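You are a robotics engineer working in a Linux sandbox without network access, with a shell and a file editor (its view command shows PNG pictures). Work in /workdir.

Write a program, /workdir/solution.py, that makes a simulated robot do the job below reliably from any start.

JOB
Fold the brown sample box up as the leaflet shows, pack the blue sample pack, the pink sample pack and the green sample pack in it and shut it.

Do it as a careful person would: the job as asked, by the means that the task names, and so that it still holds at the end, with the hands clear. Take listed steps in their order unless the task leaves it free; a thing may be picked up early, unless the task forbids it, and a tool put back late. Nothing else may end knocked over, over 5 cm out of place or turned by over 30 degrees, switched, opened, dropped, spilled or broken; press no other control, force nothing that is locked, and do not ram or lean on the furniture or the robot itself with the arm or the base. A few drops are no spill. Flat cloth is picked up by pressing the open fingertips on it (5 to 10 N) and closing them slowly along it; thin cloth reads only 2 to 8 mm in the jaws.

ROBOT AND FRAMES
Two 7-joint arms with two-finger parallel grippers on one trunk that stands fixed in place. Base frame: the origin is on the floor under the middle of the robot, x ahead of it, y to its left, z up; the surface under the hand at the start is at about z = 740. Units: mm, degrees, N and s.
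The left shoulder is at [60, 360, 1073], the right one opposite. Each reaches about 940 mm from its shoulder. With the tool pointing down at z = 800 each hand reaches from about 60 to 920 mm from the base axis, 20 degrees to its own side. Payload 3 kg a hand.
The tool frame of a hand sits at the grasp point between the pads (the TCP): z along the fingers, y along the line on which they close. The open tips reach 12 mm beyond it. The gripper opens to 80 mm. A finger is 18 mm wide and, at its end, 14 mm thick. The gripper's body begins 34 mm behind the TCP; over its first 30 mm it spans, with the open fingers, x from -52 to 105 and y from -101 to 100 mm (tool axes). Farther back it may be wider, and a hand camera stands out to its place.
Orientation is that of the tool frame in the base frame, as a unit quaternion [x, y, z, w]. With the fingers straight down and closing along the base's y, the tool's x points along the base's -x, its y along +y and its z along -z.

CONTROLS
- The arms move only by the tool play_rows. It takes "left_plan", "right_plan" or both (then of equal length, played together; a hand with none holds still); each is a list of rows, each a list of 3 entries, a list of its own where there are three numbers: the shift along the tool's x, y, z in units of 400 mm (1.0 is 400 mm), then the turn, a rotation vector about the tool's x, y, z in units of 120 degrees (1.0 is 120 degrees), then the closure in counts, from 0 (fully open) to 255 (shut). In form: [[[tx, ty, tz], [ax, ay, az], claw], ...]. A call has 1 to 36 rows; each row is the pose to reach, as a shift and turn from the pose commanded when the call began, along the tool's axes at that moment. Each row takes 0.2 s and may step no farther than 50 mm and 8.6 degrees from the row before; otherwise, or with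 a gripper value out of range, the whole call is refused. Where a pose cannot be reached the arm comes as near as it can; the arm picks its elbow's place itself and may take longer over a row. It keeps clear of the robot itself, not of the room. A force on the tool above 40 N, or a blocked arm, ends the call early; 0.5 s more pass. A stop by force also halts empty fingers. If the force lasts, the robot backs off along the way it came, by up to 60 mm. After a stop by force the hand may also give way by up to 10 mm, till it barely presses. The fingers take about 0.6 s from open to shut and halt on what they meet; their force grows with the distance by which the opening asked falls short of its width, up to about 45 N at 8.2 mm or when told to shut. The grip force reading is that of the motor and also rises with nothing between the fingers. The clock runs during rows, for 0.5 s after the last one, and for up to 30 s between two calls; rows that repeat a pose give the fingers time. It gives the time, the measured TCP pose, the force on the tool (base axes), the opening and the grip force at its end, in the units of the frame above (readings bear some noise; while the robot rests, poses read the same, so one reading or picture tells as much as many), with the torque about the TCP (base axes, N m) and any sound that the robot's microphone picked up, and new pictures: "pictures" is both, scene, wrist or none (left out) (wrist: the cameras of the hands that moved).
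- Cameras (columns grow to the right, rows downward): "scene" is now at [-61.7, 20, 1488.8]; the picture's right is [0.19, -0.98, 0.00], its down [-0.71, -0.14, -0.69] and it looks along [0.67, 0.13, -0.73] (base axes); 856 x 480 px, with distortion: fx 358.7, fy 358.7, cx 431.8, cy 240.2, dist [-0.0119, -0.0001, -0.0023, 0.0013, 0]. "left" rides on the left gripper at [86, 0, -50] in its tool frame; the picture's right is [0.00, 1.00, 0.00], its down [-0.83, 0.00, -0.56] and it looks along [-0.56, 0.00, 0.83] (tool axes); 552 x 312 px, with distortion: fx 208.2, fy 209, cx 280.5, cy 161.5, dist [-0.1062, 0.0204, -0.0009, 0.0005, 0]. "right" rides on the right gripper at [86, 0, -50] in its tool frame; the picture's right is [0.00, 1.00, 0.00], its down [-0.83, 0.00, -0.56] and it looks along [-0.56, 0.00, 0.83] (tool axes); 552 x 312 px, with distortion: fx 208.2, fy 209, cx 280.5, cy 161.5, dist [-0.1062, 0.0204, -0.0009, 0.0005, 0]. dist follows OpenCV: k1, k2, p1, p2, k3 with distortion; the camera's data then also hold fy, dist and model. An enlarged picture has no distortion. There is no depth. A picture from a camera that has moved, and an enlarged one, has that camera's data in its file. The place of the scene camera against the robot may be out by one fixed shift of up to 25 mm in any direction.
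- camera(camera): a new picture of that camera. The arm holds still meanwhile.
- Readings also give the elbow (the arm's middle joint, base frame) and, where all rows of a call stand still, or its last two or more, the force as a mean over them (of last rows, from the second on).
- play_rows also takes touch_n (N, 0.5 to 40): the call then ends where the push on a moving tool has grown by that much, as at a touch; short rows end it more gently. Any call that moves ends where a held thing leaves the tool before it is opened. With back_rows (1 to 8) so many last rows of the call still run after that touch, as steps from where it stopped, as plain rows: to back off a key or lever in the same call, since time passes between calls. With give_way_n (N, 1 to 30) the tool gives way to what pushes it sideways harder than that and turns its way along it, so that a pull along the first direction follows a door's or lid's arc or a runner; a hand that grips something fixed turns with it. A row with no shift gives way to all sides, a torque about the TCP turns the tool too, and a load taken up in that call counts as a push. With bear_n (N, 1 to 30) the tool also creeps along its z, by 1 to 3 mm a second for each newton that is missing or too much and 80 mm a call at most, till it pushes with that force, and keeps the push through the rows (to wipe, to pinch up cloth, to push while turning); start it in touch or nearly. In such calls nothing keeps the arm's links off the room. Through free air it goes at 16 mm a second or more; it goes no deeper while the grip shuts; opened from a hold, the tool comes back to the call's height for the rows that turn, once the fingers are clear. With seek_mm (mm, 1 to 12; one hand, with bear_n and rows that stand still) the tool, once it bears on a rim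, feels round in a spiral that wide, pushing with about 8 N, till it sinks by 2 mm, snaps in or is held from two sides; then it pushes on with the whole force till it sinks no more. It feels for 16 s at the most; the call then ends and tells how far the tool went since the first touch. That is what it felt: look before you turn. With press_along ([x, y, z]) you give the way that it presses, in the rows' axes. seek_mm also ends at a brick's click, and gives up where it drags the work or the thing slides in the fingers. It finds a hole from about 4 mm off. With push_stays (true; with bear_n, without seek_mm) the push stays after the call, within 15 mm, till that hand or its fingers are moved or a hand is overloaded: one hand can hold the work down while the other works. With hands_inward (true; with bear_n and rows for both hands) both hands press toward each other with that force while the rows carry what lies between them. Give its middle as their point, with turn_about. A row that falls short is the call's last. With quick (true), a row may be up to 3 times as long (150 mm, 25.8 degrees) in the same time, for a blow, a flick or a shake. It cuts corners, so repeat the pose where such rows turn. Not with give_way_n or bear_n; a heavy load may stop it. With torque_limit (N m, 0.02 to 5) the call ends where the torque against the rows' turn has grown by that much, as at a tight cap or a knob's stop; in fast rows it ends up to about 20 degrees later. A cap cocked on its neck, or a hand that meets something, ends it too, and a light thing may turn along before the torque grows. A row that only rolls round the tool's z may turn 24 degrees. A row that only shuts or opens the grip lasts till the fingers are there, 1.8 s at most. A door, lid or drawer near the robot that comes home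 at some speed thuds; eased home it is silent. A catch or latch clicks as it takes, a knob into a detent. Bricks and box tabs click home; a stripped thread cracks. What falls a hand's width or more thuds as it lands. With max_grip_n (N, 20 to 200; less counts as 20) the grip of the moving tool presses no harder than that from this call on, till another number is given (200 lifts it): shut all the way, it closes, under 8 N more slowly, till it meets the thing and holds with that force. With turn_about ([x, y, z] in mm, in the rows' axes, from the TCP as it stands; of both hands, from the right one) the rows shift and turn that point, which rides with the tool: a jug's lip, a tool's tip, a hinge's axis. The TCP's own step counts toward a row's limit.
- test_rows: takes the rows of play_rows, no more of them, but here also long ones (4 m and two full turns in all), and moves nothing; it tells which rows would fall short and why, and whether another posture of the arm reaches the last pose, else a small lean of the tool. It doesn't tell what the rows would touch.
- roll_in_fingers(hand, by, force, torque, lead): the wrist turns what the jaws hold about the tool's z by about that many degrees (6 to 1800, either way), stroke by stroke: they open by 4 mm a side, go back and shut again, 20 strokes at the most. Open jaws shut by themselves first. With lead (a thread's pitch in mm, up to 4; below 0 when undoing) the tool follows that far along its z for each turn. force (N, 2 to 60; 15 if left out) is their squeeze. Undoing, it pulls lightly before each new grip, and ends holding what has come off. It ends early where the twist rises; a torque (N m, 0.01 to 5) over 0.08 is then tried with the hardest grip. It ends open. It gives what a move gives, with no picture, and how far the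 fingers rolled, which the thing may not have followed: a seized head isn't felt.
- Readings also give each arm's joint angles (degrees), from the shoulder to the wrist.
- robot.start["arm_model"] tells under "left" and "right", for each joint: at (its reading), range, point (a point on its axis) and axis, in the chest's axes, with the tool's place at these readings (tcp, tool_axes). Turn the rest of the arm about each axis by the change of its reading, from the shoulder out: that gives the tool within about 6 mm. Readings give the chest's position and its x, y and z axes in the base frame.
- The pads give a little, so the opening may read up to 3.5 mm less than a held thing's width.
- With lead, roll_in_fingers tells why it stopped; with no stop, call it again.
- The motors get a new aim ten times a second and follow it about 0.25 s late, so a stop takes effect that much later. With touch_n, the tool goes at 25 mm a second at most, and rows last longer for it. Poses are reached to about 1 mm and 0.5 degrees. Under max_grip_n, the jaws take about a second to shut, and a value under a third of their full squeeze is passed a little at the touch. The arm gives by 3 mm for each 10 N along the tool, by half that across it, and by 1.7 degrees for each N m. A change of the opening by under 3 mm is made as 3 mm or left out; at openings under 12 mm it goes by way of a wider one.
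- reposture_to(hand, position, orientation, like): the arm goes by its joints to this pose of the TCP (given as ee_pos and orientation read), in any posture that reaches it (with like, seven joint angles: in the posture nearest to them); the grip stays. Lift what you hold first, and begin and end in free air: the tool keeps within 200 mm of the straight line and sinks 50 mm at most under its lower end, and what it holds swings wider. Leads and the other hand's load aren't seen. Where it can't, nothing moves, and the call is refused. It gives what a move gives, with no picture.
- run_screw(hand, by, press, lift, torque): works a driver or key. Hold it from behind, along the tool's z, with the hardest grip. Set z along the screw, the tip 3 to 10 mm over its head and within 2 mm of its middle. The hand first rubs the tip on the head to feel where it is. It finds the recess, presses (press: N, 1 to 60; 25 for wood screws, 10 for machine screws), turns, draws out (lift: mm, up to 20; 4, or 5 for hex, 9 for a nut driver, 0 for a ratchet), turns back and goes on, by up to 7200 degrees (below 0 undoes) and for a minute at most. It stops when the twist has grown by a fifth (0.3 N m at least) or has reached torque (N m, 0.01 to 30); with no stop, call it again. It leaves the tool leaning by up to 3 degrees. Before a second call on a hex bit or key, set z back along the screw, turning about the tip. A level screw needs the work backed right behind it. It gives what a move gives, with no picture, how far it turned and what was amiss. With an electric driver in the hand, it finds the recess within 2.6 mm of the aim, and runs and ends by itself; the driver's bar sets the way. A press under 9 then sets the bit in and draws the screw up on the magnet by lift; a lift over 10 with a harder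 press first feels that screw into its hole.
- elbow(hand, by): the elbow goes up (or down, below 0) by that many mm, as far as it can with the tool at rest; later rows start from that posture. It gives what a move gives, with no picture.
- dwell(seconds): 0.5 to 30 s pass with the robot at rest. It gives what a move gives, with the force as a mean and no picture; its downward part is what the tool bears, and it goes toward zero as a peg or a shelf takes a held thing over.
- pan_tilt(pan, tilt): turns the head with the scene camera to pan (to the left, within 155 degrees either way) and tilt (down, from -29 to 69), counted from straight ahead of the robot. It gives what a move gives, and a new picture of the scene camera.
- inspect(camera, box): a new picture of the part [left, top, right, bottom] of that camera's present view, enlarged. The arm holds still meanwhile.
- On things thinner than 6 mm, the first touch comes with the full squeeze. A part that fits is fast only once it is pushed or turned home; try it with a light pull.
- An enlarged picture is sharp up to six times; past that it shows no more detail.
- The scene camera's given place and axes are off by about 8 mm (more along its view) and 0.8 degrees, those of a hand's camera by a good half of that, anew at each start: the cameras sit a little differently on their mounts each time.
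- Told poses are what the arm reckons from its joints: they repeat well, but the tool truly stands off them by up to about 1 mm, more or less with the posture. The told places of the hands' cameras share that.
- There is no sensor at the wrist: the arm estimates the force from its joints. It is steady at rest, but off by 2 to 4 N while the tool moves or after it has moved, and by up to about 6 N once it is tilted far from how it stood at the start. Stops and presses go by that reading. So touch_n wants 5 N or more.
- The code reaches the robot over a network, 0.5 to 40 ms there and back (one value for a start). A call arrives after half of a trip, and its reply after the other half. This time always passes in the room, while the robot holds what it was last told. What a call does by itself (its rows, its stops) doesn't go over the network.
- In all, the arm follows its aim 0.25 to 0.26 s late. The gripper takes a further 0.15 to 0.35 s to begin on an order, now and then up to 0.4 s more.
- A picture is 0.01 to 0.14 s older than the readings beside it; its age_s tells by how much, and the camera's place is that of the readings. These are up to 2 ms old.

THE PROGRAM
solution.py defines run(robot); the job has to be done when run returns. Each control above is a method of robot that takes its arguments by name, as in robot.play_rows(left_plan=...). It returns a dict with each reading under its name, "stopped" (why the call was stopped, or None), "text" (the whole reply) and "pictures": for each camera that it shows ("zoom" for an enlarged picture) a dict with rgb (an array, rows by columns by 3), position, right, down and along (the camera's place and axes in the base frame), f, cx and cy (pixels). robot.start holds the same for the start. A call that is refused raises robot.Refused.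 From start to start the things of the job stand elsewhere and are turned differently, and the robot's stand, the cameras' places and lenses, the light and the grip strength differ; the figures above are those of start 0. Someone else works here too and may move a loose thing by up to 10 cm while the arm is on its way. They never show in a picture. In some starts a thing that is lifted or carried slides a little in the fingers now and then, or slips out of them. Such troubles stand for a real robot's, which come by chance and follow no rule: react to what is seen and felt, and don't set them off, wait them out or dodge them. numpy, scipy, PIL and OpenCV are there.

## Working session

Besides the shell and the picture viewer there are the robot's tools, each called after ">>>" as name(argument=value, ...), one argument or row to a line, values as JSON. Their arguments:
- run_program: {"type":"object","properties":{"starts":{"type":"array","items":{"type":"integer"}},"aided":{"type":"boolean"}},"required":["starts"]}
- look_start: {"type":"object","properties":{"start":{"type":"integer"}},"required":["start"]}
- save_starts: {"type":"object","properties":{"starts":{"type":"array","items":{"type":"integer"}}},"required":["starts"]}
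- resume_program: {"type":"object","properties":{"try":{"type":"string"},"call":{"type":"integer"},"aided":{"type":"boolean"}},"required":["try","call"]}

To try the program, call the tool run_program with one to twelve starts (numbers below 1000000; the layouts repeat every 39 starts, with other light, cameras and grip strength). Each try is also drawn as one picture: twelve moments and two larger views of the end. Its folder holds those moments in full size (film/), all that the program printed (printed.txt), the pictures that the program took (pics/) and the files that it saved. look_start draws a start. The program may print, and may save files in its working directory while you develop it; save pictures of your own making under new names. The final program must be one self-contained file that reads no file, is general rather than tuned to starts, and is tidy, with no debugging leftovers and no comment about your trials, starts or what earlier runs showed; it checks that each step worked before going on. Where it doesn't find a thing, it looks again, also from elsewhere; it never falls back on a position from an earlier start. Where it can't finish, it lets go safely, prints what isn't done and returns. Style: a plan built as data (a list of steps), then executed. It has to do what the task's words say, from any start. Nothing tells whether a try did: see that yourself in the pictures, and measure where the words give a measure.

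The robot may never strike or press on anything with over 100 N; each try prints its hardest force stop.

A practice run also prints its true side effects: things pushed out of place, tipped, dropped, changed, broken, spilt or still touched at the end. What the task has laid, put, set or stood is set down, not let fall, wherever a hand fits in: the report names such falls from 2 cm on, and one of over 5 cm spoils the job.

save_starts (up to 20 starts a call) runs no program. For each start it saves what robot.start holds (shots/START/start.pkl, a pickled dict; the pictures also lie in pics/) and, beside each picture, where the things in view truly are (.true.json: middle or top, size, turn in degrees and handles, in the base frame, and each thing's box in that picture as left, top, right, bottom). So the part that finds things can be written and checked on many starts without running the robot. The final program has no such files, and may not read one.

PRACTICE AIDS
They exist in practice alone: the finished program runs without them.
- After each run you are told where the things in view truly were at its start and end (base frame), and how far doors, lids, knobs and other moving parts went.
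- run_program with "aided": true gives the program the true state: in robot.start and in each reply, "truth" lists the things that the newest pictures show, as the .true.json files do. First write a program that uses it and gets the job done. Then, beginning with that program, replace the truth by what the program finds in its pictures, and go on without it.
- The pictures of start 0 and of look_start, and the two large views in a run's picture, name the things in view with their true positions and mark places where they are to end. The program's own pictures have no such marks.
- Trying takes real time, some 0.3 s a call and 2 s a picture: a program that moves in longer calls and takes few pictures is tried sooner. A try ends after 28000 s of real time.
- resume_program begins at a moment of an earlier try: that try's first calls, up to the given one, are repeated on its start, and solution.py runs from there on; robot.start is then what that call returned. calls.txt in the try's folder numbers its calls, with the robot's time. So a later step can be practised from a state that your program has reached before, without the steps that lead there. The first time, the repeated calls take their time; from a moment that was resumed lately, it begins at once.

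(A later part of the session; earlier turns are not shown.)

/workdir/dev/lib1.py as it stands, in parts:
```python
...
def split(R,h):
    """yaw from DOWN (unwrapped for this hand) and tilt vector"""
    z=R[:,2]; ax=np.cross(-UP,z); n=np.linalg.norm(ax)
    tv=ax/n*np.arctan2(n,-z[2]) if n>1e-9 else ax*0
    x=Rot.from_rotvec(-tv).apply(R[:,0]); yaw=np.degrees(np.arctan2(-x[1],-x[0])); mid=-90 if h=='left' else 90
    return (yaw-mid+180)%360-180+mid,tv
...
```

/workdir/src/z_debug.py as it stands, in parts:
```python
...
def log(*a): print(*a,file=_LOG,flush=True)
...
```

```bash
cd /workdir && for s in 44 47 69 42 62; do echo == $s $(head -1 runs/071_start$s/log.txt | cut -c1-50); awk '/fold the flap up/{f=1} /raise the back wall|set the tray/{if(f){exit}} f' runs/071_start$s/log.txt | sed -E 's/ (NS|FS|NFE|FFE|NBE|FBE|FW|WT|IW|NW)[0-9]+//g' | cut -c1-200 | head -9; done
```

```text
== 44 5 R[773.0 -225.8 239.7] f[1.4 -0.8 -0.7] w79
214 t430 fold the flap up 
      215 L[0.3 177.8 22.3] f[-0.7 -1.2 0.8] w0.0 g16 R[-10.7 340.8 17.1] f[-2.5 1.2 -1.4] w0.0 g18 box(575,-43,178)
   ! 217 stopped in row 5 (right hand): the force on the tool passed its limit at 40 N (the readings are from after the stop); th
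      217 L[-0.7 176.9 17.1] f[-2.6 -0.2 0.6] w0.0 g16 R[-9.3 341.7 15.1] f[-1.8 1.3 2.0] w9.9 g0 box(575,-44,178)
   TROUBLE stopped in row 5 (right hand): the force on the tool passed its limit at 40 N (the readings are from after the stop); the commanded pose is now the measured one
   ! 218 stopped in row 1 (right hand): the force on the tool passed its limit at 40 N (the readings are from after the stop); th
      218 R[-10.3 341.5 12.4] f[-2.3 1.6 0.2] w40.1 g0 box(575,-44,178)
      219 L[-1.2 163.9 76.2] f[-1.1 -0.7 -0.7] w0.0 g17 box(575,-44,178)
      220 L[127.1 -541.4 190.4] f[-1.7 0.9 0.5] w0.0 g16 box(575,-44,178)
== 47 5 R[698.7 -504.7 240.1] f[-1.4 0.8 0.0] w79.
277 t523 fold the flap up 
      278 L[-0.3 176.9 21.8] f[-0.4 0.4 0.2] w0.0 g22 R[-9.8 341.1 17.3] f[0.3 -1.1 1.2] w0.0 g26 box(574,-45,176)
      280 L[-0.9 176.6 16.5] f[1.8 -2.9 13.3] w0.0 g23 R[-10.0 341.4 12.8] f[2.3 0.3 7.8] w0.0 g26 box(574,-46,176)
      281 L[-0.9 176.6 16.4] f[4.0 -4.9 18.9] w0.0 g22 box(574,-46,176)
      282 L[-1.1 176.7 16.4] f[5.1 -5.7 22.4] w0.0 g23 box(574,-46,176)
   ! 283 stopped in row 4 (right hand): the force on the tool passed its limit at 40 N (the readings are from after the stop); th
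      283 R[-9.5 338.1 12.6] f[-0.8 -0.7 1.8] w3.6 g3 box(574,-46,176)
   TROUBLE stopped in row 4 (right hand): the force on the tool passed its limit at 40 N (the readings are from after the stop); the commanded pose is now the measured one
      284 R[-9.5 338.4 12.6] f[-0.2 0.5 0.6] w33.8 g0 box(576,-43,175)
== 69 5 R[585.4 -328.0 240.2] f[-0.4 0.1 1.4] w80.
213 t427 fold the flap up 
      214 L[0.2 176.8 21.3] f[-2.9 0.9 -3.2] w0.0 g21 R[-10.2 340.9 16.7] f[0.1 0.3 1.1] w0.0 g21 box(529,-42,178)
   ! 216 stopped in row 5 (right hand): the force on the tool passed its limit at 40 N (the readings are from after the stop); th
      216 L[-1.0 177.1 16.9] f[-1.6 -0.2 -1.8] w0.0 g22 R[-9.7 340.3 12.4] f[-1.2 -1.6 1.3] w0.1 g1 box(529,-43,178)
   TROUBLE stopped in row 5 (right hand): the force on the tool passed its limit at 40 N (the readings are from after the stop); the commanded pose is now the measured one
      217 R[-9.1 340.8 71.8] f[-1.0 0.3 -0.3] w0.0 g0 box(529,-43,178)
      218 L[-0.5 164.3 75.0] f[-1.4 0.0 -2.8] w0.0 g21 box(529,-43,178)
      219 L[85.8 -540.7 188.8] f[-2.0 -0.5 0.4] w0.0 g22 box(529,-43,178)
      220 R[37.4 460.1 190.2] f[1.1 -1.5 2.4] w0.0 g0 box(529,-43,178)
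== 42 5 R[641.7 -429.3 240.1] f[-2.3 1.3 1.8] w80.
246 t480 fold the flap up 
      247 L[0.2 176.3 21.7] f[-0.6 0.2 -2.1] w0.0 g27 R[-10.5 341.3 16.8] f[0.5 -0.8 3.6] w0.0 g27 box(577,-42,177)
      249 L[-0.5 176.7 17.5] f[3.7 -5.5 13.6] w0.0 g26 R[-9.9 341.4 12.2] f[1.5 -0.0 8.3] w0.0 g27 box(578,-43,177)
      250 L[-0.7 177.0 17.4] f[3.3 -3.7 18.2] w0.0 g26 box(578,-43,177)
      251 L[-0.7 177.0 17.4] f[3.8 -4.3 19.9] w0.0 g26 box(578,-43,177)
      252 R[-9.1 335.5 12.3] f[1.2 1.5 6.0] w0.0 g27 box(578,-43,177)
      253 R[-9.5 334.2 12.4] f[1.3 9.9 6.8] w0.0 g26 box(578,-43,177)
      254 R[-9.3 316.1 45.0] f[1.7 7.7 8.6] w0.0 g27 box(579,-43,177) F56
      255 R[-9.7 340.0 15.6] f[0.1 -0.6 3.0] w0.0 g27 box(579,-43,177) F25
== 62 5 R[641.7 -389.8 240.0] f[-1.1 -0.3 0.8] w80
230 t455 fold the flap up 
      231 L[0.0 176.0 22.4] f[0.8 1.0 -0.7] w0.0 g30 R[-10.0 340.7 16.8] f[-0.8 0.3 1.5] w0.0 g33 box(579,-44,180)
      233 L[-0.2 177.0 16.5] f[2.5 -1.7 11.7] w0.0 g30 R[-10.1 341.5 12.4] f[1.9 0.8 9.9] w0.0 g32 box(579,-44,180)
      234 L[-0.3 177.0 16.3] f[4.9 -4.3 19.3] w0.0 g30 box(579,-44,180)
      235 L[-0.4 177.1 16.3] f[5.5 -4.7 21.0] w0.0 g30 box(579,-44,180)
      236 R[-9.9 335.3 12.6] f[7.0 5.6 15.3] w0.0 g32 box(580,-44,180)
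      237 R[-9.8 333.2 12.4] f[0.8 10.0 4.1] w0.0 g32 box(580,-44,180)
      238 R[-9.9 332.8 12.4] f[1.2 13.7 4.6] w0.0 g33 box(580,-44,180)
      239 R[-10.2 314.7 45.2] f[2.5 9.8 7.0] w0.0 g32 box(580,-44,180) F57
```

```bash
cd /workdir && for s in 40 64 42; do echo == $s $(head -1 runs/071_start$s/log.txt | cut -c1-50); awk '/fold the front ears/{f=1} /fold the back ears/{if(f){exit}} f' runs/071_start$s/log.txt | cut -c1-200 | head -12; done; for s in 54; do echo == $s $(head -1 runs/071_start$s/log.txt | cut -c1-50); awk '/fold the back ears/{f=1} /lift the front/{if(f){exit}} f' runs/071_start$s/log.txt | cut -c1-200 | head -12; done; for s in 43 66; do echo == $s $(head -1 runs/071_start$s/log.txt | cut -c1-90); awk '/fold the near side/{f=1} /lay the blank/{if(f){exit}} f' runs/071_start$s/log.txt | cut -c1-200 | head -18; done
```

```text
== 40 5 R[775.9 -416.5 239.9] f[0.2 -1.8 -2.9] w79
104 t182 fold the front ears in 
      105 L[-102.2 -108.0 73.1] f[-0.8 1.3 0.8] w30.0 g0 R[0.1 189.8 20.3] f[-1.1 0.8 -1.4] w0.0 g22 box(611,-40,177) NS78 FS80
      107 R[0.1 190.1 15.0] f[3.3 3.5 14.1] w0.0 g22 box(611,-40,177) NS78 FS80
      108 L[-96.6 -108.3 39.0] f[-0.3 1.5 1.8] w30.0 g0 box(611,-40,177) NS78 FS80
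      109 L[-97.0 -109.5 39.0] f[-1.2 -0.2 1.8] w2.6 g27 box(609,-40,178) NS78 FS82
      110 L[-70.0 -69.8 43.5] f[-1.5 -4.9 1.2] w2.6 g28 box(609,-40,178) NS78 FS82 FFE110
   ! 111 stopped in row 5 (right hand): the force on the tool passed its limit at 40 N (the readings are from after the stop); th
      111 L[-79.1 -56.0 42.5] f[-0.7 -0.1 -0.6] w2.6 g28 box(617,-52,186,t1) NS78 FS78 FFE137 BW-2
   TROUBLE stopped in row 5 (right hand): the force on the tool passed its limit at 40 N (the readings are from after the stop); the commanded pose is now the measured one
      112 L[-80.4 -56.6 42.5] f[-0.4 -0.4 1.3] w32.6 g0 box(625,-56,186) NS78 FS72 FFE106
      113 L[-89.3 -55.7 101.6] f[0.5 -0.5 -2.2] w32.6 g0 box(629,-61,184) NS78 FS71 FFE70
      114 R[-1.4 191.0 74.5] f[0.7 0.6 -2.7] w0.0 g0 box(629,-61,184) NS78 FS71 FFE70
== 64 5 R[651.1 -429.7 240.1] f[-1.4 -0.5 0.2] w79
106 t180 fold the front ears in 
      107 L[-100.9 -107.8 73.7] f[0.1 -1.3 -0.5] w29.9 g0 R[0.7 189.5 20.5] f[1.4 0.1 -0.8] w0.0 g34 box(569,-39,179) NS78 FS79
      109 R[0.5 189.7 14.8] f[5.5 4.1 15.6] w0.0 g34 box(569,-38,179) NS78 FS79
      110 L[-95.8 -108.2 38.7] f[1.8 -2.2 -0.5] w29.9 g0 box(569,-38,179) NS78 FS79
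      111 L[-96.9 -108.4 39.1] f[-1.9 -1.3 -1.2] w2.7 g44 box(568,-38,179) NS78 FS83
      112 L[-69.9 -71.1 42.5] f[-2.4 -8.7 0.1] w2.7 g44 box(568,-38,180) NS78 FS83 FFE111
   ! 113 stopped in row 5 (right hand): the force on the tool passed its limit at 40 N (the readings are from after the stop); th
      113 L[-76.8 -58.5 42.5] f[-0.2 -0.6 1.1] w2.7 g44 box(575,-50,186) NS78 FS80 FFE131
   TROUBLE stopped in row 5 (right hand): the force on the tool passed its limit at 40 N (the readings are from after the stop); the commanded pose is now the measured one
      114 L[-76.4 -60.1 41.4] f[-1.1 -0.9 -0.1] w32.6 g0 box(579,-52,185) NS78 FS73 FFE101
      115 L[-84.3 -59.0 101.2] f[0.4 -1.9 0.4] w32.6 g0 box(582,-56,184) NS78 FS72 FFE68
      116 R[-1.5 191.3 74.2] f[1.8 0.2 -0.7] w0.0 g0 box(582,-56,184) NS78 FS72 FFE68
== 42 5 R[641.7 -429.3 240.1] f[-2.3 1.3 1.8] w80.
121 t202 fold the front ears in 
      122 L[-101.8 -108.0 73.5] f[0.5 0.2 -0.3] w30.0 g0 R[-0.5 189.7 20.5] f[-0.4 -0.7 1.7] w0.0 g26 box(568,-40,179) NS78 FS80
      124 R[-0.1 189.8 15.2] f[3.9 2.8 17.9] w0.0 g26 box(568,-40,179) NS78 FS80
      125 L[-96.3 -108.3 38.2] f[0.2 0.2 -1.1] w30.0 g0 box(568,-40,179) NS78 FS80
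      126 L[-96.5 -108.7 38.7] f[-1.4 -0.9 -1.3] w2.7 g34 box(568,-40,179) NS78 FS82
      127 L[-69.6 -69.7 42.8] f[-1.5 -6.0 0.9] w2.7 g34 box(568,-39,179) NS78 FS82 FFE111
      128 L[-80.5 -56.4 42.8] f[8.0 -12.5 6.5] w5.7 g34 box(568,-41,179) NS78 FS74 FFE136
      130 L[-67.3 -79.0 44.1] f[-0.9 -1.5 -0.2] w2.7 g34 box(568,-41,180) NS78 FS78 FFE90
      131 L[-73.6 -78.5 92.0] f[-1.2 0.1 -1.4] w19.8 g0 box(568,-41,180) NS78 FS78 FFE79
      132 L[98.0 -107.7 38.9] f[1.2 -1.0 -1.1] w29.6 g0 box(567,-41,180) NS78 FS78 FFE79
      133 L[98.2 -107.9 39.0] f[1.8 0.0 -0.7] w2.7 g34 box(568,-41,180) NS82 FS78 FFE79
      134 L[69.5 -67.6 43.0] f[0.9 -1.1 0.7] w2.7 g34 box(568,-40,179) NS82 FS78 NFE111 FFE79
== 54 5 R[564.4 -368.2 239.9] f[-1.7 -1.7 0.3] w80
143 t248 fold the back ears in 
      144 L[0.4 -160.1 21.1] f[-0.8 -0.2 -2.1] w0.0 g34 R[-101.8 108.1 72.6] f[-0.5 2.2 1.0] w30.1 g0 box(438,-43,178) NS79 FS79 NFE80 FFE80
      146 L[0.4 -160.1 14.9] f[2.9 -3.2 16.0] w0.0 g34 box(438,-43,178) NS79 FS79 NFE80 FFE80
      147 L[0.4 -160.1 14.9] f[2.4 -2.6 13.4] w0.0 g34 box(438,-43,178) NS79 FS79 NFE80 FFE80
      148 R[-96.5 107.8 38.2] f[0.3 0.5 0.7] w30.1 g0 box(438,-43,178) NS79 FS79 NFE80 FFE80
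      149 R[-96.1 107.9 38.6] f[0.3 0.6 0.2] w2.5 g44 box(438,-43,178) NS79 FS81 NFE80 FFE80
      150 R[-69.8 69.8 42.5] f[-3.0 5.0 -0.4] w2.5 g43 box(439,-44,178) NS79 FS82 NFE80 FFE80 FBE112
      151 R[-79.5 56.1 42.4] f[6.4 15.9 8.7] w5.9 g44 box(439,-41,178) NS79 FS74 NFE80 FFE80 FBE136
      153 R[-67.6 78.5 44.1] f[-0.6 2.6 2.9] w2.5 g44 box(439,-41,178) NS79 FS78 NFE80 FFE80 FBE90
      154 R[-74.0 78.4 92.4] f[0.0 2.1 0.1] w20.5 g0 box(439,-42,178) NS79 FS78 NFE80 FFE80 FBE79
      155 R[96.8 108.0 38.8] f[-0.2 2.1 1.4] w30.4 g0 box(438,-42,178) NS79 FS78 NFE80 FFE80 FBE79
   ! 156 stopped in row 1 (left hand): the force on the tool passed its limit at 40 N (the readings are from after the stop); the
== 43 5 R[652.1 -261.6 240.4] f[-1.9 -1.0 0.4] w80.0 g0 box(626,-77,152)
62 t89 fold the near side up 
      63 L[157.9 -27.2 19.9] f[-0.1 0.6 -0.4] w0.0 g16 R[-34.1 -4.9 24.4] f[0.4 0.2 0.9] w0.0 g17 box(626,-77,152) 
      65 L[158.3 -27.4 14.8] f[3.1 -2.4 9.2] w0.0 g16 R[-34.1 -5.2 17.3] f[0.6 3.1 14.3] w0.0 g17 box(626,-77,152) 
      66 R[-34.1 -5.4 16.4] f[1.4 5.5 21.2] w0.0 g17 box(626,-77,152) 
      67 R[-34.1 -5.5 16.2] f[1.5 5.7 23.0] w0.0 g17 box(626,-77,152) 
      68 L[152.2 -27.1 14.7] f[2.2 -0.2 2.8] w0.0 g15 box(626,-77,152) 
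      69 L[150.0 -26.8 14.9] f[11.3 -2.7 4.9] w0.0 g15 box(626,-77,152) 
   ! 70 stopped in row 2 (right hand): the force on the tool passed its limit at 40 N (the readings are from after the stop); th
      70 L[148.6 -26.6 15.1] f[1.2 0.2 1.4] w0.0 g16 box(626,-81,152) 
   TROUBLE stopped in row 2 (right hand): the force on the tool passed its limit at 40 N (the readings are from after the stop); the commanded pose is now the measured one
      71 L[144.2 -39.1 73.5] f[-1.0 0.5 -1.1] w0.0 g16 box(628,-79,152) 
      72 R[-35.2 11.3 74.1] f[0.1 1.2 0.7] w0.0 g0 box(627,-79,152) 
      73 R[-62.0 447.4 186.4] f[-0.1 1.0 3.1] w0.0 g0 box(627,-79,152) 
      74 L[410.1 -436.8 189.5] f[1.0 2.8 -0.7] w0.0 g16 box(627,-79,152) 
78 t114 fold the near side up #2 <- box(627,-79,152)  err(-1.2,-1.1,-0.1) 
      79 L[158.0 -29.1 20.2] f[-0.9 1.5 1.7] w0.0 g16 R[-35.0 -6.9 23.7] f[1.3 0.7 2.3] w0.0 g0 box(627,-79,152) 
      81 L[157.9 -29.6 14.9] f[0.1 0.6 5.9] w0.0 g15 R[-35.1 -6.6 17.3] f[1.9 4.2 16.8] w0.0 g0 box(627,-79,152) 
      82 R[-35.0 -6.7 16.8] f[2.3 5.8 21.6] w0.0 g0 box(627,-79,152) 
== 66 5 R[685.7 -481.9 240.2] f[-0.1 -1.4 0.2] w80.0 g0 box(638,-328,161)
77 t110 fold the near side up 
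      78 L[158.4 -47.0 19.8] f[0.4 2.0 -0.5] w0.0 g24 R[-35.4 -25.9 24.1] f[0.5 0.8 0.6] w0.0 g20 box(638,-328,161) 
      80 L[158.0 -47.5 14.8] f[2.4 2.4 3.4] w0.0 g24 R[-35.3 -25.8 16.5] f[3.4 3.0 11.5] w0.0 g20 box(638,-328,161) 
      81 R[-35.4 -25.9 15.4] f[5.6 4.2 19.7] w0.0 g20 box(638,-328,161) 
      82 R[-35.4 -25.9 15.2] f[6.3 4.6 21.9] w0.0 g20 box(638,-328,161) 
      83 R[-35.4 -25.9 15.1] f[6.5 4.7 22.2] w0.0 g20 box(638,-328,161) 
      84 L[152.8 -47.4 14.7] f[3.7 0.5 2.0] w0.0 g24 box(638,-328,161) 
   ! 85 stopped in row 3 (right hand): the force on the tool passed its limit at 40 N (the readings are from after the stop); th
      85 L[150.4 -47.8 14.7] f[4.0 1.7 2.6] w0.0 g24 box(640,-330,161) 
   TROUBLE stopped in row 3 (right hand): the force on the tool passed its limit at 40 N (the readings are from after the stop); the commanded pose is now the measured one
      86 L[145.4 -59.3 72.5] f[0.4 0.8 -2.3] w0.0 g24 box(640,-329,161) 
      87 R[-37.0 -9.2 72.8] f[-0.5 -0.9 -0.6] w0.0 g0 box(639,-329,161) 
      88 R[104.2 216.2 186.8] f[-0.8 -0.9 1.7] w0.0 g0 box(639,-329,161) 
      89 L[426.6 -731.8 188.4] f[1.1 0.7 -0.7] w0.0 g24 box(639,-329,161) 
93 t136 fold the near side up #2 <- box(639,-329,161)  err(0.8,-2.6,0.1) 
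      94 L[158.1 -46.9 19.9] f[-0.8 0.9 -1.4] w0.0 g24 R[-34.6 -25.3 23.6] f[0.6 0.6 -1.3] w0.0 g0 box(639,-329,161) 
      96 L[157.6 -47.4 14.6] f[2.1 -0.5 2.0] w0.0 g24 R[-35.4 -25.1 16.4] f[3.6 0.7 12.6] w0.0 g0 box(640,-329,161) 
      97 R[-35.6 -25.1 15.5] f[5.3 1.8 19.8] w0.0 g0 box(640,-329,161) 
```

```bash
cd /workdir && cat > dev/e4.py <<'EOF'
import glob,re,sys,collections
cnt=collections.Counter(); stops=collections.defaultdict(list)
for d in sorted(glob.glob('/workdir/runs/*')):
    n=d.split('/')[-1]
    if not n[:3].isdigit() or int(n[:3])<int(sys.argv[1]): continue
    try: L=open(d+'/log.txt').read().split('\n')
    except: continue
    step='';first=0
    for i,l in enumerate(L):
        m=re.match(r'(\d+) t\d+ (NEED# )?([a-z ]+)',l)
        if m: step=m.group(3).strip(); first=int(m.group(1)); cnt[step]+=1; seen=False
        m=re.match(r'   ! (\d+) .*stopped in row (\d+) \((\w+) hand\): the force',l)
        if m and not seen: stops[step].append(f"{n[:3]}/{n[9:]}:{m.group(3)[0]}+{int(m.group(1))-first}r{m.group(2)}"); seen=True
for s in cnt: print(f'{s:32s}',cnt[s],len(stops[s]),' '.join(stops[s]))
EOF
python3 dev/e4.py 50; ls runs | wc -l; ls runs/071_start44 | head -30 | tr '\n' ' '; grep -i -E "hardest|force" runs/071_start44/*.txt | head -5 | cut -c1-400
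```

```text
lay the blank square before the robot 3 0 
clear the packs off the work place 27 0 
fold the near side up            36 5 069/8:l+11r2 070/57:l+8r2 071/43:r+8r2 071/66:r+8r3 071/66:r+9r2
lay the blank square             28 0 
fold the far side up             29 0 
fold the front ears in           31 3 070/45:r+5r1 071/40:r+7r5 071/64:r+7r5
fold the back ears in            30 2 070/54:l+6r1 071/54:l+13r1
lift the front wall              29 0 
roll the inner wall over         33 5 060/30:l+17r3 065/30:l+7r27 065/30:l+7r27 071/47:l+13r4 071/54:l+10r4
click the tabs in                6 0 
press the back ears in           29 0 
fold the near wing up            44 0 
fold the far wing up             29 1 070/54:l+1r23
fold the flap up                 30 5 069/8:r+4r4 070/54:r+3r5 071/44:r+3r5 071/47:r+6r4 071/69:r+3r5
raise the back wall              28 0 
pack the blue pack               31 0 
pack the pink pack               27 0 
make room for the green pack     26 0 
pack the green pack              26 0 
shut the lid                     28 5 067/30:r+14r4 067/30:r+14r4 067/30:l+12r16 070/57:r+12r4 070/59:l+8r9
leave room for the wings         25 0 
bring the blank within reach     8 0 
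set the tray well on the table   11 0 
put the blank back               2 0 
94
calls.txt film film.png log.txt p0003.pkl p0004.pkl p0007.pkl p0010.pkl p0013.pkl p0017.pkl p0020.pkl p0022.pkl p0023.pkl p0024.pkl p0025.pkl p0027.pkl p0029.pkl p0034.pkl p0042.pkl p0043.pkl p0044.pkl p0046.pkl p0058.pkl p0059.pkl p0061.pkl p0068.pkl p0069.pkl p0071.pkl p0084.pkl p0085.pkl runs/071_start44/log.txt:   ! 217 stopped in row 5 (right hand): the force on the tool passed its limit at 40 N (the readings are from after the stop); th
runs/071_start44/log.txt:   TROUBLE stopped in row 5 (right hand): the force on the tool passed its limit at 40 N (the readings are from after the stop); the commanded pose is now the measured one
runs/071_start44/log.txt:   ! 218 stopped in row 1 (right hand): the force on the tool passed its limit at 40 N (the readings are from after the stop); th
runs/071_start44/printed.txt:fold the flap up: stopped in row 5 (right hand): the force on the tool passed its limit at 40 N (the readings are from after the stop); the commanded pose is now the measured one
```

```bash
cd /workdir && cat runs/071_start44/printed.txt | cut -c1-300; ls runs/071_start44 | grep -v pkl; sed -n 215,219p runs/071_start44/calls.txt | cut -c1-600; grep -rh -i "hardest" runs/*/*.txt | sort | uniq -c | head; ls; ls dev
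```

```text
fold the flap up: stopped in row 5 (right hand): the force on the tool passed its limit at 40 N (the readings are from after the stop); the commanded pose is now the measured one
calls.txt
film
film.png
log.txt
pics
printed.txt
solution.py
215 436.3 s play_rows
216 436.3 s inspect
217 437.8 s play_rows
218 438.9 s play_rows
219 440.4 s play_rows
      1    rel R[-90.0 29.3 191.8] f[0.5 -0.7 -1.6] w0 |  | box 0 0 1 y0 t0  stops so far: 1, the hardest at 45 N
      1   rel R[91.3 -0.7 38.6] f[-0.2 1.8 -1.0] w20 | RS=8 | box -15 1 2 y-2 t0  stops so far: 1, the hardest at 40 N
      1   rel R[99.1 -0.8 37.9] f[-0.9 1.8 0.0] w20 | RS=8 | box -15 1 2 y-2 t0  stops so far: 1, the hardest at 40 N
      1  L[-28.0 -143.8 196.3] f[0.0 0.7 -0.3] w0 R[-110.2 -14.4 201.0] f[-0.3 0.0 0.1] w0 |  | box 0 0 1 y0 t0 stopped in row 8 (left hand): the force on the tool passed its limit a left hand out of reach, approached as far as the arm can: row 7 (row 7: the arm would meet the other arm; short by 8.0 mm and 1.0 degrees) stops so far: 1, the hardest at 45 N
      1  L[-5.9 -398.2 372.4] f[0.6 -0.6 -0.3] w0 R[-187.9 360.3 289.8] f[0.6 0.2 1.3] w0 |  | box 0 0 1 y0 t0  stops so far: 1, the hardest at 45 N
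      1  L[-8.2 -603.4 190.1] f[-0.1 -0.3 -1.1] w80 R[223.8 266.4 190.6] f[-1.8 1.9 1.9] w72 |  | box 13 -1 2 y-2 t0  stops so far: 7, the hardest at 40 N
      1  L[130.6 -420.5 190.7] f[-0.0 -0.9 -1.0] w80 R[162.0 478.6 191.9] f[2.1 -0.7 1.5] w69 |  | box -2 -1 2 y-1 t0  stops so far: 2, the hardest at 40 N
      1  L[134.6 -447.3 260.3] f[0.2 -0.7 -0.6] w80 R[-91.7 0.1 108.7] f[1.7 -1.2 1.2] w30 |  | box 1 1 2 y1 t0  stops so far: 1, the hardest at 40 N
      1  L[266.7 -517.4 189.0] f[0.3 -0.2 0.9] w0 R[64.2 358.8 190.0] f[-0.2 0.1 0.3] w20 |  | box 37 7 2 y-12 t0  stops so far: 1, the hardest at 40 N
      1 a10 L[-22.7 -130.1 169.1] f[-2.0 -7.2 1.6] w0 R[-104.2 11.5 186.0] f[3.0 6.7 -3.2] w0 |  | box 0 0 1 y0 t0  stops so far: 1, the hardest at 45 N
L
S
__pycache__
arm.py
dev
dump.py
feas.py
geo.py
m.png
mk
mont.py
mr
mx
pics
prof.py
rect.py
runs
shots
solution.py
src
src_v1
src_v2
start0
stats.py
t_a.py
col.py
e1.py
e10.py
e11.py
e12.py
e13.py
e14.py
e15.py
e16.py
e17.py
e18.py
e19.py
e2.py
e20.py
e21.py
e22.py
e23.py
e24.py
e25.py
e26.py
e27.py
e28.py
e29.py
e3.py
e30.py
e31.py
e4.py
e5.py
e6.py
e7.py
e8.py
e9.py
lay.pkl
lay.py
lg.py
lib0.py
lib1.py
lib2.py
off.py
rep.py
t1.py
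v1.py
v10.py
v11.py
v2.py
v3.py
v4.py
v5.py
v6.py
v7.py
v8.py
v9.py
x1.py
xh.py
```

```bash
cd /workdir && diff src_v2/c_job.py src/c_job.py | head -120; awk '/fold the near side/{f=1} /lay the blank/{if(f){exit}} f' runs/070_start57/log.txt | cut -c1-260 | head -30
```

```text
45c45
< Crease = namedtuple('Crease', 'lifter hinge outward length side cant bite lean spot away slant')
---
> Crease = namedtuple('Crease', 'lifter hinge outward length side cant lean spot away slant')
49,51c49,51
<     'near wing': Crease('left', (WING_X, 188), (1, 0), WING, LEFTWARD, 12, 7, NEAR_LEAN, (-45, 265), RIGHTWARD, 12),
<     'far wing': Crease('right', (-WING_X, 250), (-1, 0), WING, RIGHTWARD, 12, 7, FAR_LEAN, (35, 170), LEFTWARD, 12),
<     'flap': Crease('right', (0, END_Y + WALL + LID), (0, 1), FLAP, (1, 0), 0, 7, ((40, 90), (0, 15)),
---
>     'near wing': Crease('left', (WING_X, 188), (1, 0), WING, LEFTWARD, 12, NEAR_LEAN, (-45, 265), RIGHTWARD, 12),
>     'far wing': Crease('right', (-WING_X, 250), (-1, 0), WING, RIGHTWARD, 12, FAR_LEAN, (35, 180), LEFTWARD, 12),
>     'flap': Crease('right', (0, END_Y + WALL + LID), (0, 1), FLAP, (1, 0), 0, ((40, 90), (0, 15)),
53c53
<     'front wall': Crease('left', (0, -END_Y), (0, -1), WALL + WALL_TOP + INNER_WALL, (1, 0), 12, 8, NEAR_LEAN,
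---
>     'front wall': Crease('left', (0, -END_Y), (0, -1), WALL + WALL_TOP + INNER_WALL, (1, 0), 12, NEAR_LEAN,
70,71c70,71
<     slant = np.clip((reach(other(lifter), box.to_base((*spot, 0))) - 735) / 2.8, 12, 30)
<     return Crease(lifter, (side * SIDE_X, shift + 20 * own), (side, 0), WALL, (0, own), 12, 8,
---
>     slant = np.clip((reach(other(lifter), box.to_base((*spot, 0))) - 735) / 2.8, 16, 30)
>     return Crease(lifter, (side * SIDE_X, shift + 20 * own), (side, 0), WALL, (0, own), 12,
102a103,106
>     def pressed(self, arms):
>         """How far the panel holds the lifter back from its aim; a mm is about 2.5 N."""
>         return arms.given(self.crease.lifter) @ self.box.R @ self.out
> 
117c121,122
<         self.station = None       # where the box is worked on
---
>         self.station = self.berth = None       # where the box is folded, and where it is packed
>         self.trouble = ''                      # what went wrong in the last attempt
138a144
>         self.berth = Frame(max(self.station.x, edge + 115), y, 180)
155c161
<     def packs_in_the_way(self):
---
>     def packs_in_the_way(self, margin=8):
157c163
<         return [c for c, pack in self.eyes.packs.items() if clearance(footprint(pack), zone) < 8]
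---
>         return [c for c, pack in self.eyes.packs.items() if clearance(footprint(pack), zone) < margin]
169c175,176
<                     if (cost < lowest and reach('left', spot.origin) < 750 and clearance(footprint(spot), zone) > 14
---
>                     if (cost < lowest and 340 < reach('left', spot.origin) < 750
>                             and clearance(footprint(spot), zone) > 14
189c196,197
<         return (within_reach(other(crease.lifter), holding(box, crease))
---
>         return ('out of reach' not in self.trouble
>                 and within_reach(other(crease.lifter), holding(box, crease))
196,197c204,206
<         way = unit(vec(max(self.station.x, self.eyes.edge + 150), self.station.y, TABLE) - box.origin)
<         start = pressing(Frame(*(box.origin - way * 25)[:2], 0), (0, 0), RIGHT_OF_ROBOT)
---
>         way = vec(max(self.station.x, self.eyes.edge + 150), self.station.y, TABLE) - box.origin
>         way *= min(105 / np.linalg.norm(way), 1.5)
>         start = pressing(Frame(*(box.origin - way / 4)[:2], 0), (0, 0), RIGHT_OF_ROBOT)
200,201c209,210
<         arms.go('right', arms.aim['right'].moved(way * 105), step=3, bear_n=5)
<         arms.go('right', start.moved(way * 105).raised(25), step=8)
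---
>         arms.go('right', arms.aim['right'].moved(way), step=3, bear_n=5)
>         arms.go('right', start.moved(way).raised(25), step=8)
231c240
<         """Holds the card down, catches the panel's cut edge with a fingertip's corner and lifts it."""
---
>         """Holds the card down, presses a fingertip's corner against the panel's cut edge and lifts it."""
237c246
<         lifter, start = crease.lifter, crease.length + 5
---
>         lifter, start = crease.lifter, crease.length + 6
244c253,254
<             arms.go(lifter, swing.at((spot, 5)), swing.at((spot, -0.5)), step=4)
---
>             arms.go(lifter, *[swing.at(point) for point in ((start, 18), (spot, 18), (spot, 4))], step=20)
>             arms.go(lifter, swing.at((spot, -0.5)), step=3)
246c256
<             arms.go(lifter, swing.at((spot, 5)), swing.at((start, 5)), step=10)
---
>             arms.go(lifter, *[swing.at(point) for point in ((spot, 18), (start, 18), (start, 4))], step=20)
255,257c265,272
<         arms.go(lifter, swing.at((crease.length - crease.bite, low)), step=2)
<         arms.go(lifter, *[swing.at(swing.under(a, crease.bite) + vec(0, low + CARD / 2 + min(a / 3, 2)))
<                           for a in sweep(3, top, 3)])
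---
>         for bite in (6, 8.5, 11, 13.5):
>             arms.go(lifter, swing.at((crease.length - bite, low)), step=2)
>             if swing.pressed(arms) > 4:
>                 break
>         if swing.pressed(arms) < 2:
>             raise Trouble('the fingertip has missed the edge')
>         swing.hinge += swing.out * (swing.pressed(arms) + 0.7 - bite)
>         arms.go(lifter, *[swing.at(swing.under(a, 7) + vec(0, low + CARD / 2 + min(a / 3, 2))) for a in sweep(3, top, 3)])
266a282,283
>             if swing.pressed(arms) < 1.2:
>                 raise Trouble('the fingertip has slipped off the edge')
293c310
<                 self.hold_down(other(hand), hold, 20)
---
>                 self.hold_down(other(hand), hold, 16)
571a589
>         arms.go('right', straddle(82), straddle(85), step=4)
573c591
<         arms.go('right', *[straddle(lid) for lid in (85, 90, 93, 96)], step=4)
---
>         arms.go('right', *[straddle(lid) for lid in (90, 93, 96)], step=4)
582a601,603
>     def is_shut(self):
>         return self.eyes.angles['back wall'] + self.eyes.angles['lid'] > 175
> 
625c646,647
< Step = namedtuple('Step', 'what act check shapes tries', defaults=[(), 4])
---
> # Its needs are steps that set right whatever has been disturbed since.
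> Step = namedtuple('Step', 'what act check shapes tries needs', defaults=[(), 4, ()])
630c652
< SHUT = {'back wall': 88, 'lid': 92, 'flap': 87}
---
26 t44 fold the near side up 
      27 L[-34.4 -8.6 23.4] f[-1.1 -0.7 1.6] w0.0 g24 R[157.5 11.8 20.1] f[2.0 -1.3 -1.1] w0.0 g23 box(587,-94,199) 
      29 L[-35.3 -8.4 16.4] f[1.2 -4.4 12.6] w0.0 g23 R[157.2 11.9 14.7] f[2.3 0.9 4.9] w0.0 g24 box(587,-95,199) 
      30 L[-35.2 -8.0 15.5] f[0.8 -3.4 19.7] w0.0 g24 box(587,-95,199) 
      31 L[-35.2 -8.0 15.2] f[1.6 -4.0 23.4] w0.0 g24 box(587,-95,199) 
      32 R[151.5 12.6 14.9] f[2.5 1.6 1.8] w0.0 g23 box(587,-95,199) 
      33 R[148.0 12.6 14.8] f[15.6 4.2 5.1] w0.0 g24 box(589,-94,199) 
   ! 34 stopped in row 2 (left hand): the force on the tool passed its limit at 40 N (the readings are from after the stop); the
      34 R[147.0 13.0 14.9] f[1.4 0.8 -0.9] w0.0 g24 box(591,-94,200) 
   TROUBLE stopped in row 2 (left hand): the force on the tool passed its limit at 40 N (the readings are from after the stop); the commanded pose is now the measured one
      35 R[142.9 24.7 73.3] f[1.5 -1.3 0.4] w0.0 g24 box(591,-94,200) 
      36 L[-38.0 -20.4 74.3] f[0.2 -0.9 0.2] w0.0 g0 box(591,-93,200) 
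      37 R[244.2 343.7 189.5] f[1.0 -0.5 0.8] w0.0 g24 box(591,-93,200) 
      38 L[-86.9 -600.2 200.1] f[-0.3 -0.4 1.5] w0.0 g0 box(591,-93,200) 
41 t68 fold the near side up #2 <- box(591,-93,200)  err(0.5,-1.1,-0.4) 
      42 L[-37.0 -7.6 34.1] f[-0.2 -1.8 1.4] w0.0 g0 R[157.4 12.3 19.8] f[-0.5 -4.2 -0.3] w0.0 g24 box(591,-93,200) 
      44 L[-37.4 -7.5 21.4] f[-0.7 -1.7 1.6] w0.0 g0 R[157.1 12.4 14.7] f[1.5 -3.6 7.0] w0.0 g24 box(591,-93,200) 
      45 L[-37.5 -8.0 17.2] f[-0.2 -2.7 5.3] w0.2 g0 box(591,-93,200) 
      46 L[-37.6 -7.6 16.3] f[1.0 -5.2 14.3] w0.2 g0 box(591,-93,200) 
      47 L[-37.5 -7.6 15.6] f[2.6 -7.8 21.0] w0.4 g1 box(591,-93,200) 
      48 L[-37.5 -7.6 15.5] f[2.7 -8.4 22.8] w0.4 g1 box(591,-93,200) 
      49 R[151.8 12.3 14.8] f[2.9 -4.2 3.4] w0.0 g24 box(591,-93,200) 
      50 R[149.5 12.4 14.8] f[16.7 -3.3 7.6] w0.0 g23 box(592,-93,200) 
      51 R[128.6 12.7 51.9] f[10.1 2.4 4.3] w0.0 g24 box(594,-93,200) NS53
      52 R[157.3 12.4 17.4] f[0.3 -2.5 -0.3] w0.0 g23 box(594,-93,200) NS22
      53 R[79.8 12.3 36.3] f[0.0 -2.6 7.7] w0.0 g23 box(595,-93,200) NS135
      55 L[-37.2 -8.1 97.8] f[-0.7 -0.1 0.3] w0.0 g0 R[121.0 12.5 95.0] f[0.1 0.1 -1.2] w0.0 g23 box(593,-93,200) NS78
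      56 L[-86.5 -600.2 200.1] f[-0.0 -0.4 0.0] w0.0 g0 R[251.1 341.0 190.1] f[0.1 -0.5 0.0] w0.0 g23 box(593,-93,200) NS78
    ok box(593,-93,200) NS78  err(1.0,-1.2,-0.4) 
```

```bash
cd /workdir && awk '/fold the far side/{f=1} /fold the front ears/{if(f){exit}} f' runs/071_start40/log.txt | cut -c1-200 | head -24;  awk '/fold the far wing/{f=1} /fold the flap/{if(f){exit}} f' runs/071_start45/log.txt | sed -E 's/ (NS|FS|NFE|FFE|NBE|FBE|WT|IW|NW)[0-9]+//g' | cut -c1-200 | head -24; awk '/make room for/{f=1} /pack the green/{if(f){exit}} f' runs/071_start45/log.txt | sed -E 's/ (NS|FS|NFE|FFE|NBE|FBE|WT|IW|NW|FW)[0-9]+//g' | cut -c1-260 | head -24; grep -B2 "make room for" runs/071_start45/log.txt | cut -c1-300
```

```text
72 t118 fold the far side up 
      73 L[35.4 -9.8 23.4] f[0.5 1.5 0.6] w0.0 g22 R[-157.1 12.3 19.8] f[0.5 -0.9 -1.0] w0.0 g22 box(613,-39,180) NS78
      75 L[34.7 -9.0 17.0] f[3.7 0.1 12.8] w0.0 g22 R[-156.9 12.1 14.7] f[1.5 1.1 4.1] w0.0 g22 box(613,-39,180) NS78
      76 L[34.8 -8.9 16.1] f[6.3 -1.4 20.9] w0.0 g22 box(613,-39,180) NS78
      77 L[34.8 -8.8 16.0] f[6.8 -1.6 21.7] w0.0 g22 box(613,-39,180) NS78
      78 L[34.7 -8.8 15.8] f[7.3 -1.8 23.4] w0.0 g22 box(613,-39,180) NS78
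      79 R[-153.4 12.9 14.8] f[-9.3 -0.9 -0.4] w0.0 g22 box(613,-39,180) NS78
      80 R[-150.6 15.9 15.8] f[-18.0 2.4 0.1] w0.0 g22 box(612,-40,179) NS78
      81 R[-123.8 12.3 52.2] f[-0.4 1.1 -1.3] w0.0 g22 box(612,-41,179) NS78
   TROUBLE the fingertip has slipped off the edge
      82 R[-118.8 24.2 111.0] f[2.5 2.6 0.0] w0.0 g22 box(612,-41,179) NS78
      83 L[35.4 -26.5 62.3] f[-0.6 2.0 -1.1] w0.0 g22 box(612,-38,179) NS78
      84 R[142.7 460.4 189.9] f[-0.1 1.3 -0.8] w0.0 g22 box(612,-38,179) NS78
      85 L[137.9 -540.3 190.3] f[0.7 0.2 0.0] w0.0 g22 box(612,-38,179) NS78
89 t148 fold the far side up #2 <- box(612,-38,179) NS78 err(-2.6,-1.0,-0.1) 
      90 L[35.2 -9.7 23.6] f[-0.1 2.2 -0.5] w0.0 g22 R[-158.1 12.8 18.6] f[1.0 2.0 -2.0] w0.0 g22 box(612,-38,179) NS78
      92 L[34.8 -9.0 16.6] f[4.6 0.7 12.5] w0.0 g22 R[-157.9 12.4 14.5] f[1.8 2.0 4.5] w0.0 g22 box(613,-39,179) NS78
      93 L[34.4 -9.2 16.0] f[6.3 -1.1 19.0] w0.0 g22 box(613,-39,179) NS78
      94 L[34.4 -9.1 15.8] f[6.9 -1.5 21.1] w0.0 g22 box(613,-39,179) NS78
      95 R[-154.1 12.7 14.6] f[-7.4 -1.3 0.5] w0.0 g22 box(613,-39,179) NS78
      96 R[-151.3 15.6 15.5] f[-15.7 2.0 0.3] w0.0 g22 box(612,-40,178) NS78
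      97 R[-129.0 15.4 55.1] f[-7.9 4.7 6.0] w0.0 g22 box(611,-40,178) NS78 FS58
      98 R[-157.0 12.7 18.0] f[-0.0 0.3 0.8] w0.0 g22 box(611,-40,178) NS78 FS26
      99 R[-81.2 12.8 37.8] f[-7.7 1.9 3.3] w0.0 g22 box(611,-41,177) NS78 FS137 FFE-4 FBE-4
216 t419 fold the far wing up 
      217 L[35.2 191.4 23.3] f[0.8 1.1 0.7] w0.0 g28 R[-143.5 244.2 20.3] f[-1.9 1.3 -0.1] w0.0 g30 box(528,-46,179) FW89
      219 L[34.0 191.4 16.1] f[5.0 -3.3 11.2] w0.0 g28 R[-143.8 244.4 14.2] f[-1.3 2.2 3.4] w0.0 g30 box(528,-47,179) FW89
      220 L[33.9 191.5 15.3] f[4.9 -2.9 17.8] w0.0 g28 box(528,-47,179) FW89
      221 L[33.9 191.6 15.1] f[6.3 -4.3 21.5] w0.0 g28 box(528,-47,179) FW89
      222 L[33.9 191.6 15.0] f[6.9 -5.4 23.5] w0.0 g28 box(528,-47,179) FW89
      223 R[-140.2 244.7 14.9] f[-9.6 1.2 0.3] w0.0 g30 box(528,-48,178) FW89
      224 R[-136.9 246.8 15.2] f[-20.4 3.7 0.5] w0.0 g29 box(529,-49,178) FW89
      225 R[-114.4 244.1 44.8] f[-0.1 0.4 0.7] w0.0 g30 box(530,-49,177) FW89
   TROUBLE the fingertip has slipped off the edge
      226 R[-110.7 256.1 103.6] f[0.2 1.0 0.8] w0.0 g29 box(530,-49,177) FW89
      227 L[35.1 178.5 61.4] f[-0.8 -0.1 -2.0] w0.0 g28 box(531,-46,177) FW89
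      228 R[47.0 455.6 192.2] f[-0.1 -0.1 4.2] w0.0 g29 box(531,-46,177) FW89
      229 L[66.0 -545.6 189.8] f[0.5 -0.9 1.5] w0.0 g28 box(531,-46,177) FW89
233 t450 fold the far wing up #2 <- box(531,-46,177) FW89 err(-3.1,0.5,0.5) 
      234 L[34.7 191.2 24.4] f[0.5 -1.6 -0.3] w0.0 g28 R[-144.5 241.5 20.4] f[0.7 1.1 -0.5] w0.0 g29 box(531,-46,177) FW89
      236 L[34.4 190.9 16.1] f[2.8 -4.9 12.9] w0.0 g28 R[-144.7 242.4 14.0] f[0.3 1.9 4.9] w0.0 g30 box(531,-47,177) FW89
      237 L[34.4 191.5 15.5] f[4.0 -4.9 17.8] w0.0 g28 box(531,-47,177) FW89
      238 L[34.4 191.5 15.3] f[2.8 -5.8 19.8] w0.0 g28 box(531,-47,177) FW89
      239 L[34.4 191.5 15.2] f[3.4 -6.6 22.0] w0.0 g28 box(531,-47,177) FW89
      240 R[-140.2 242.3 14.2] f[-8.5 1.1 0.5] w0.0 g30 box(531,-47,177) FW89
      241 R[-137.4 245.0 14.7] f[-16.3 3.8 -1.8] w0.0 g30 box(532,-48,177) FW89
      242 R[-119.1 245.5 47.2] f[-10.8 7.2 3.9] w0.0 g30 box(532,-49,176) FW89 FW57
      243 R[-142.9 242.0 16.9] f[-0.5 1.2 0.6] w0.0 g30 box(532,-49,176) FW89 FW25
329 t626 make room for the green pack 
      330 L[69.4 5.4 76.0] f[2.0 -0.7 1.1] w0.0 g25 box(534,-49,176) F55 BW38
      332 L[68.9 5.5 32.1] f[0.5 -0.4 0.6] w0.0 g25 box(532,-49,176) F55 BW37
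   TROUBLE the fingers met something beside the pink pack
      333 L[68.9 5.3 91.9] f[0.9 -0.2 -1.1] w0.0 g26 box(532,-49,176) F55 BW37
      334 L[96.8 -543.6 190.1] f[1.1 0.5 1.0] w0.0 g25 box(532,-49,176) F55 BW37
338 t640 make room for the green pack #2 <- box(532,-49,176) F55 BW37 err(-2.8,0.2,0.2)  b(-33,2,12,-90) p(28,5,12,-90) g(-107,-265,9,-86)
      339 L[68.8 5.4 75.6] f[1.3 -1.8 1.1] w0.0 g25 box(532,-49,176) F55 BW37
      341 L[68.2 4.9 20.9] f[0.6 -1.6 0.8] w0.0 g26 box(528,-48,176) F55 BW36
      342 L[16.0 4.8 20.8] f[1.1 0.2 -0.2] w0.0 g26 box(528,-48,176) F55 BW36
      343 L[22.8 4.6 91.2] f[1.1 -0.2 -1.1] w0.0 g26 box(528,-48,176) F55 BW36
      344 L[96.3 -543.7 190.2] f[1.6 1.4 -0.7] w0.0 g26 box(528,-48,176) F55 BW36
    ok box(528,-48,176) F55 BW36  b(-59,3,12,-90) p(-19,6,12,-90) g(-111,-264,9,-86) err(-3.5,-0.8,-0.2) 
      326 L[97.2 -543.5 189.7] f[0.6 -0.3 1.6] w44.7 g0 box(534,-49,176) NS89 FS89 NFE90 FFE90 NBE88 FBE86 FW89 WT85 IW94 NW90 FW91 F55 BW38
    ok box(534,-49,176) NS89 FS89 NFE90 FFE90 NBE88 FBE86 FW89 WT85 IW94 NW90 FW91 F55 BW38  b(-34,3,12,-90) p(28,6,12,-90) g(-105,-265,9,-86) err(-1.9,0.6,0.4) 
329 t626 make room for the green pack 
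--
      333 L[68.9 5.3 91.9] f[0.9 -0.2 -1.1] w0.0 g26 box(532,-49,176) NS89 FS89 NFE90 FFE90 NBE88 FBE86 FW89 WT85 IW94 NW90 FW91 F55 BW37
      334 L[96.8 -543.6 190.1] f[1.1 0.5 1.0] w0.0 g25 box(532,-49,176) NS89 FS89 NFE90 FFE90 NBE88 FBE86 FW89 WT85 IW94 NW90 FW91 F55 BW37
338 t640 make room for the green pack #2 <- box(532,-49,176) NS89 FS89 NFE90 FFE90 NBE88 FBE86 FW89 WT85 IW94 NW90 FW91 F55 BW37 err(-2.8,0.2,0.2)  b(-33,2,12,-90) p(28,5,12,-90) g(-107,-265,9,-86)
```

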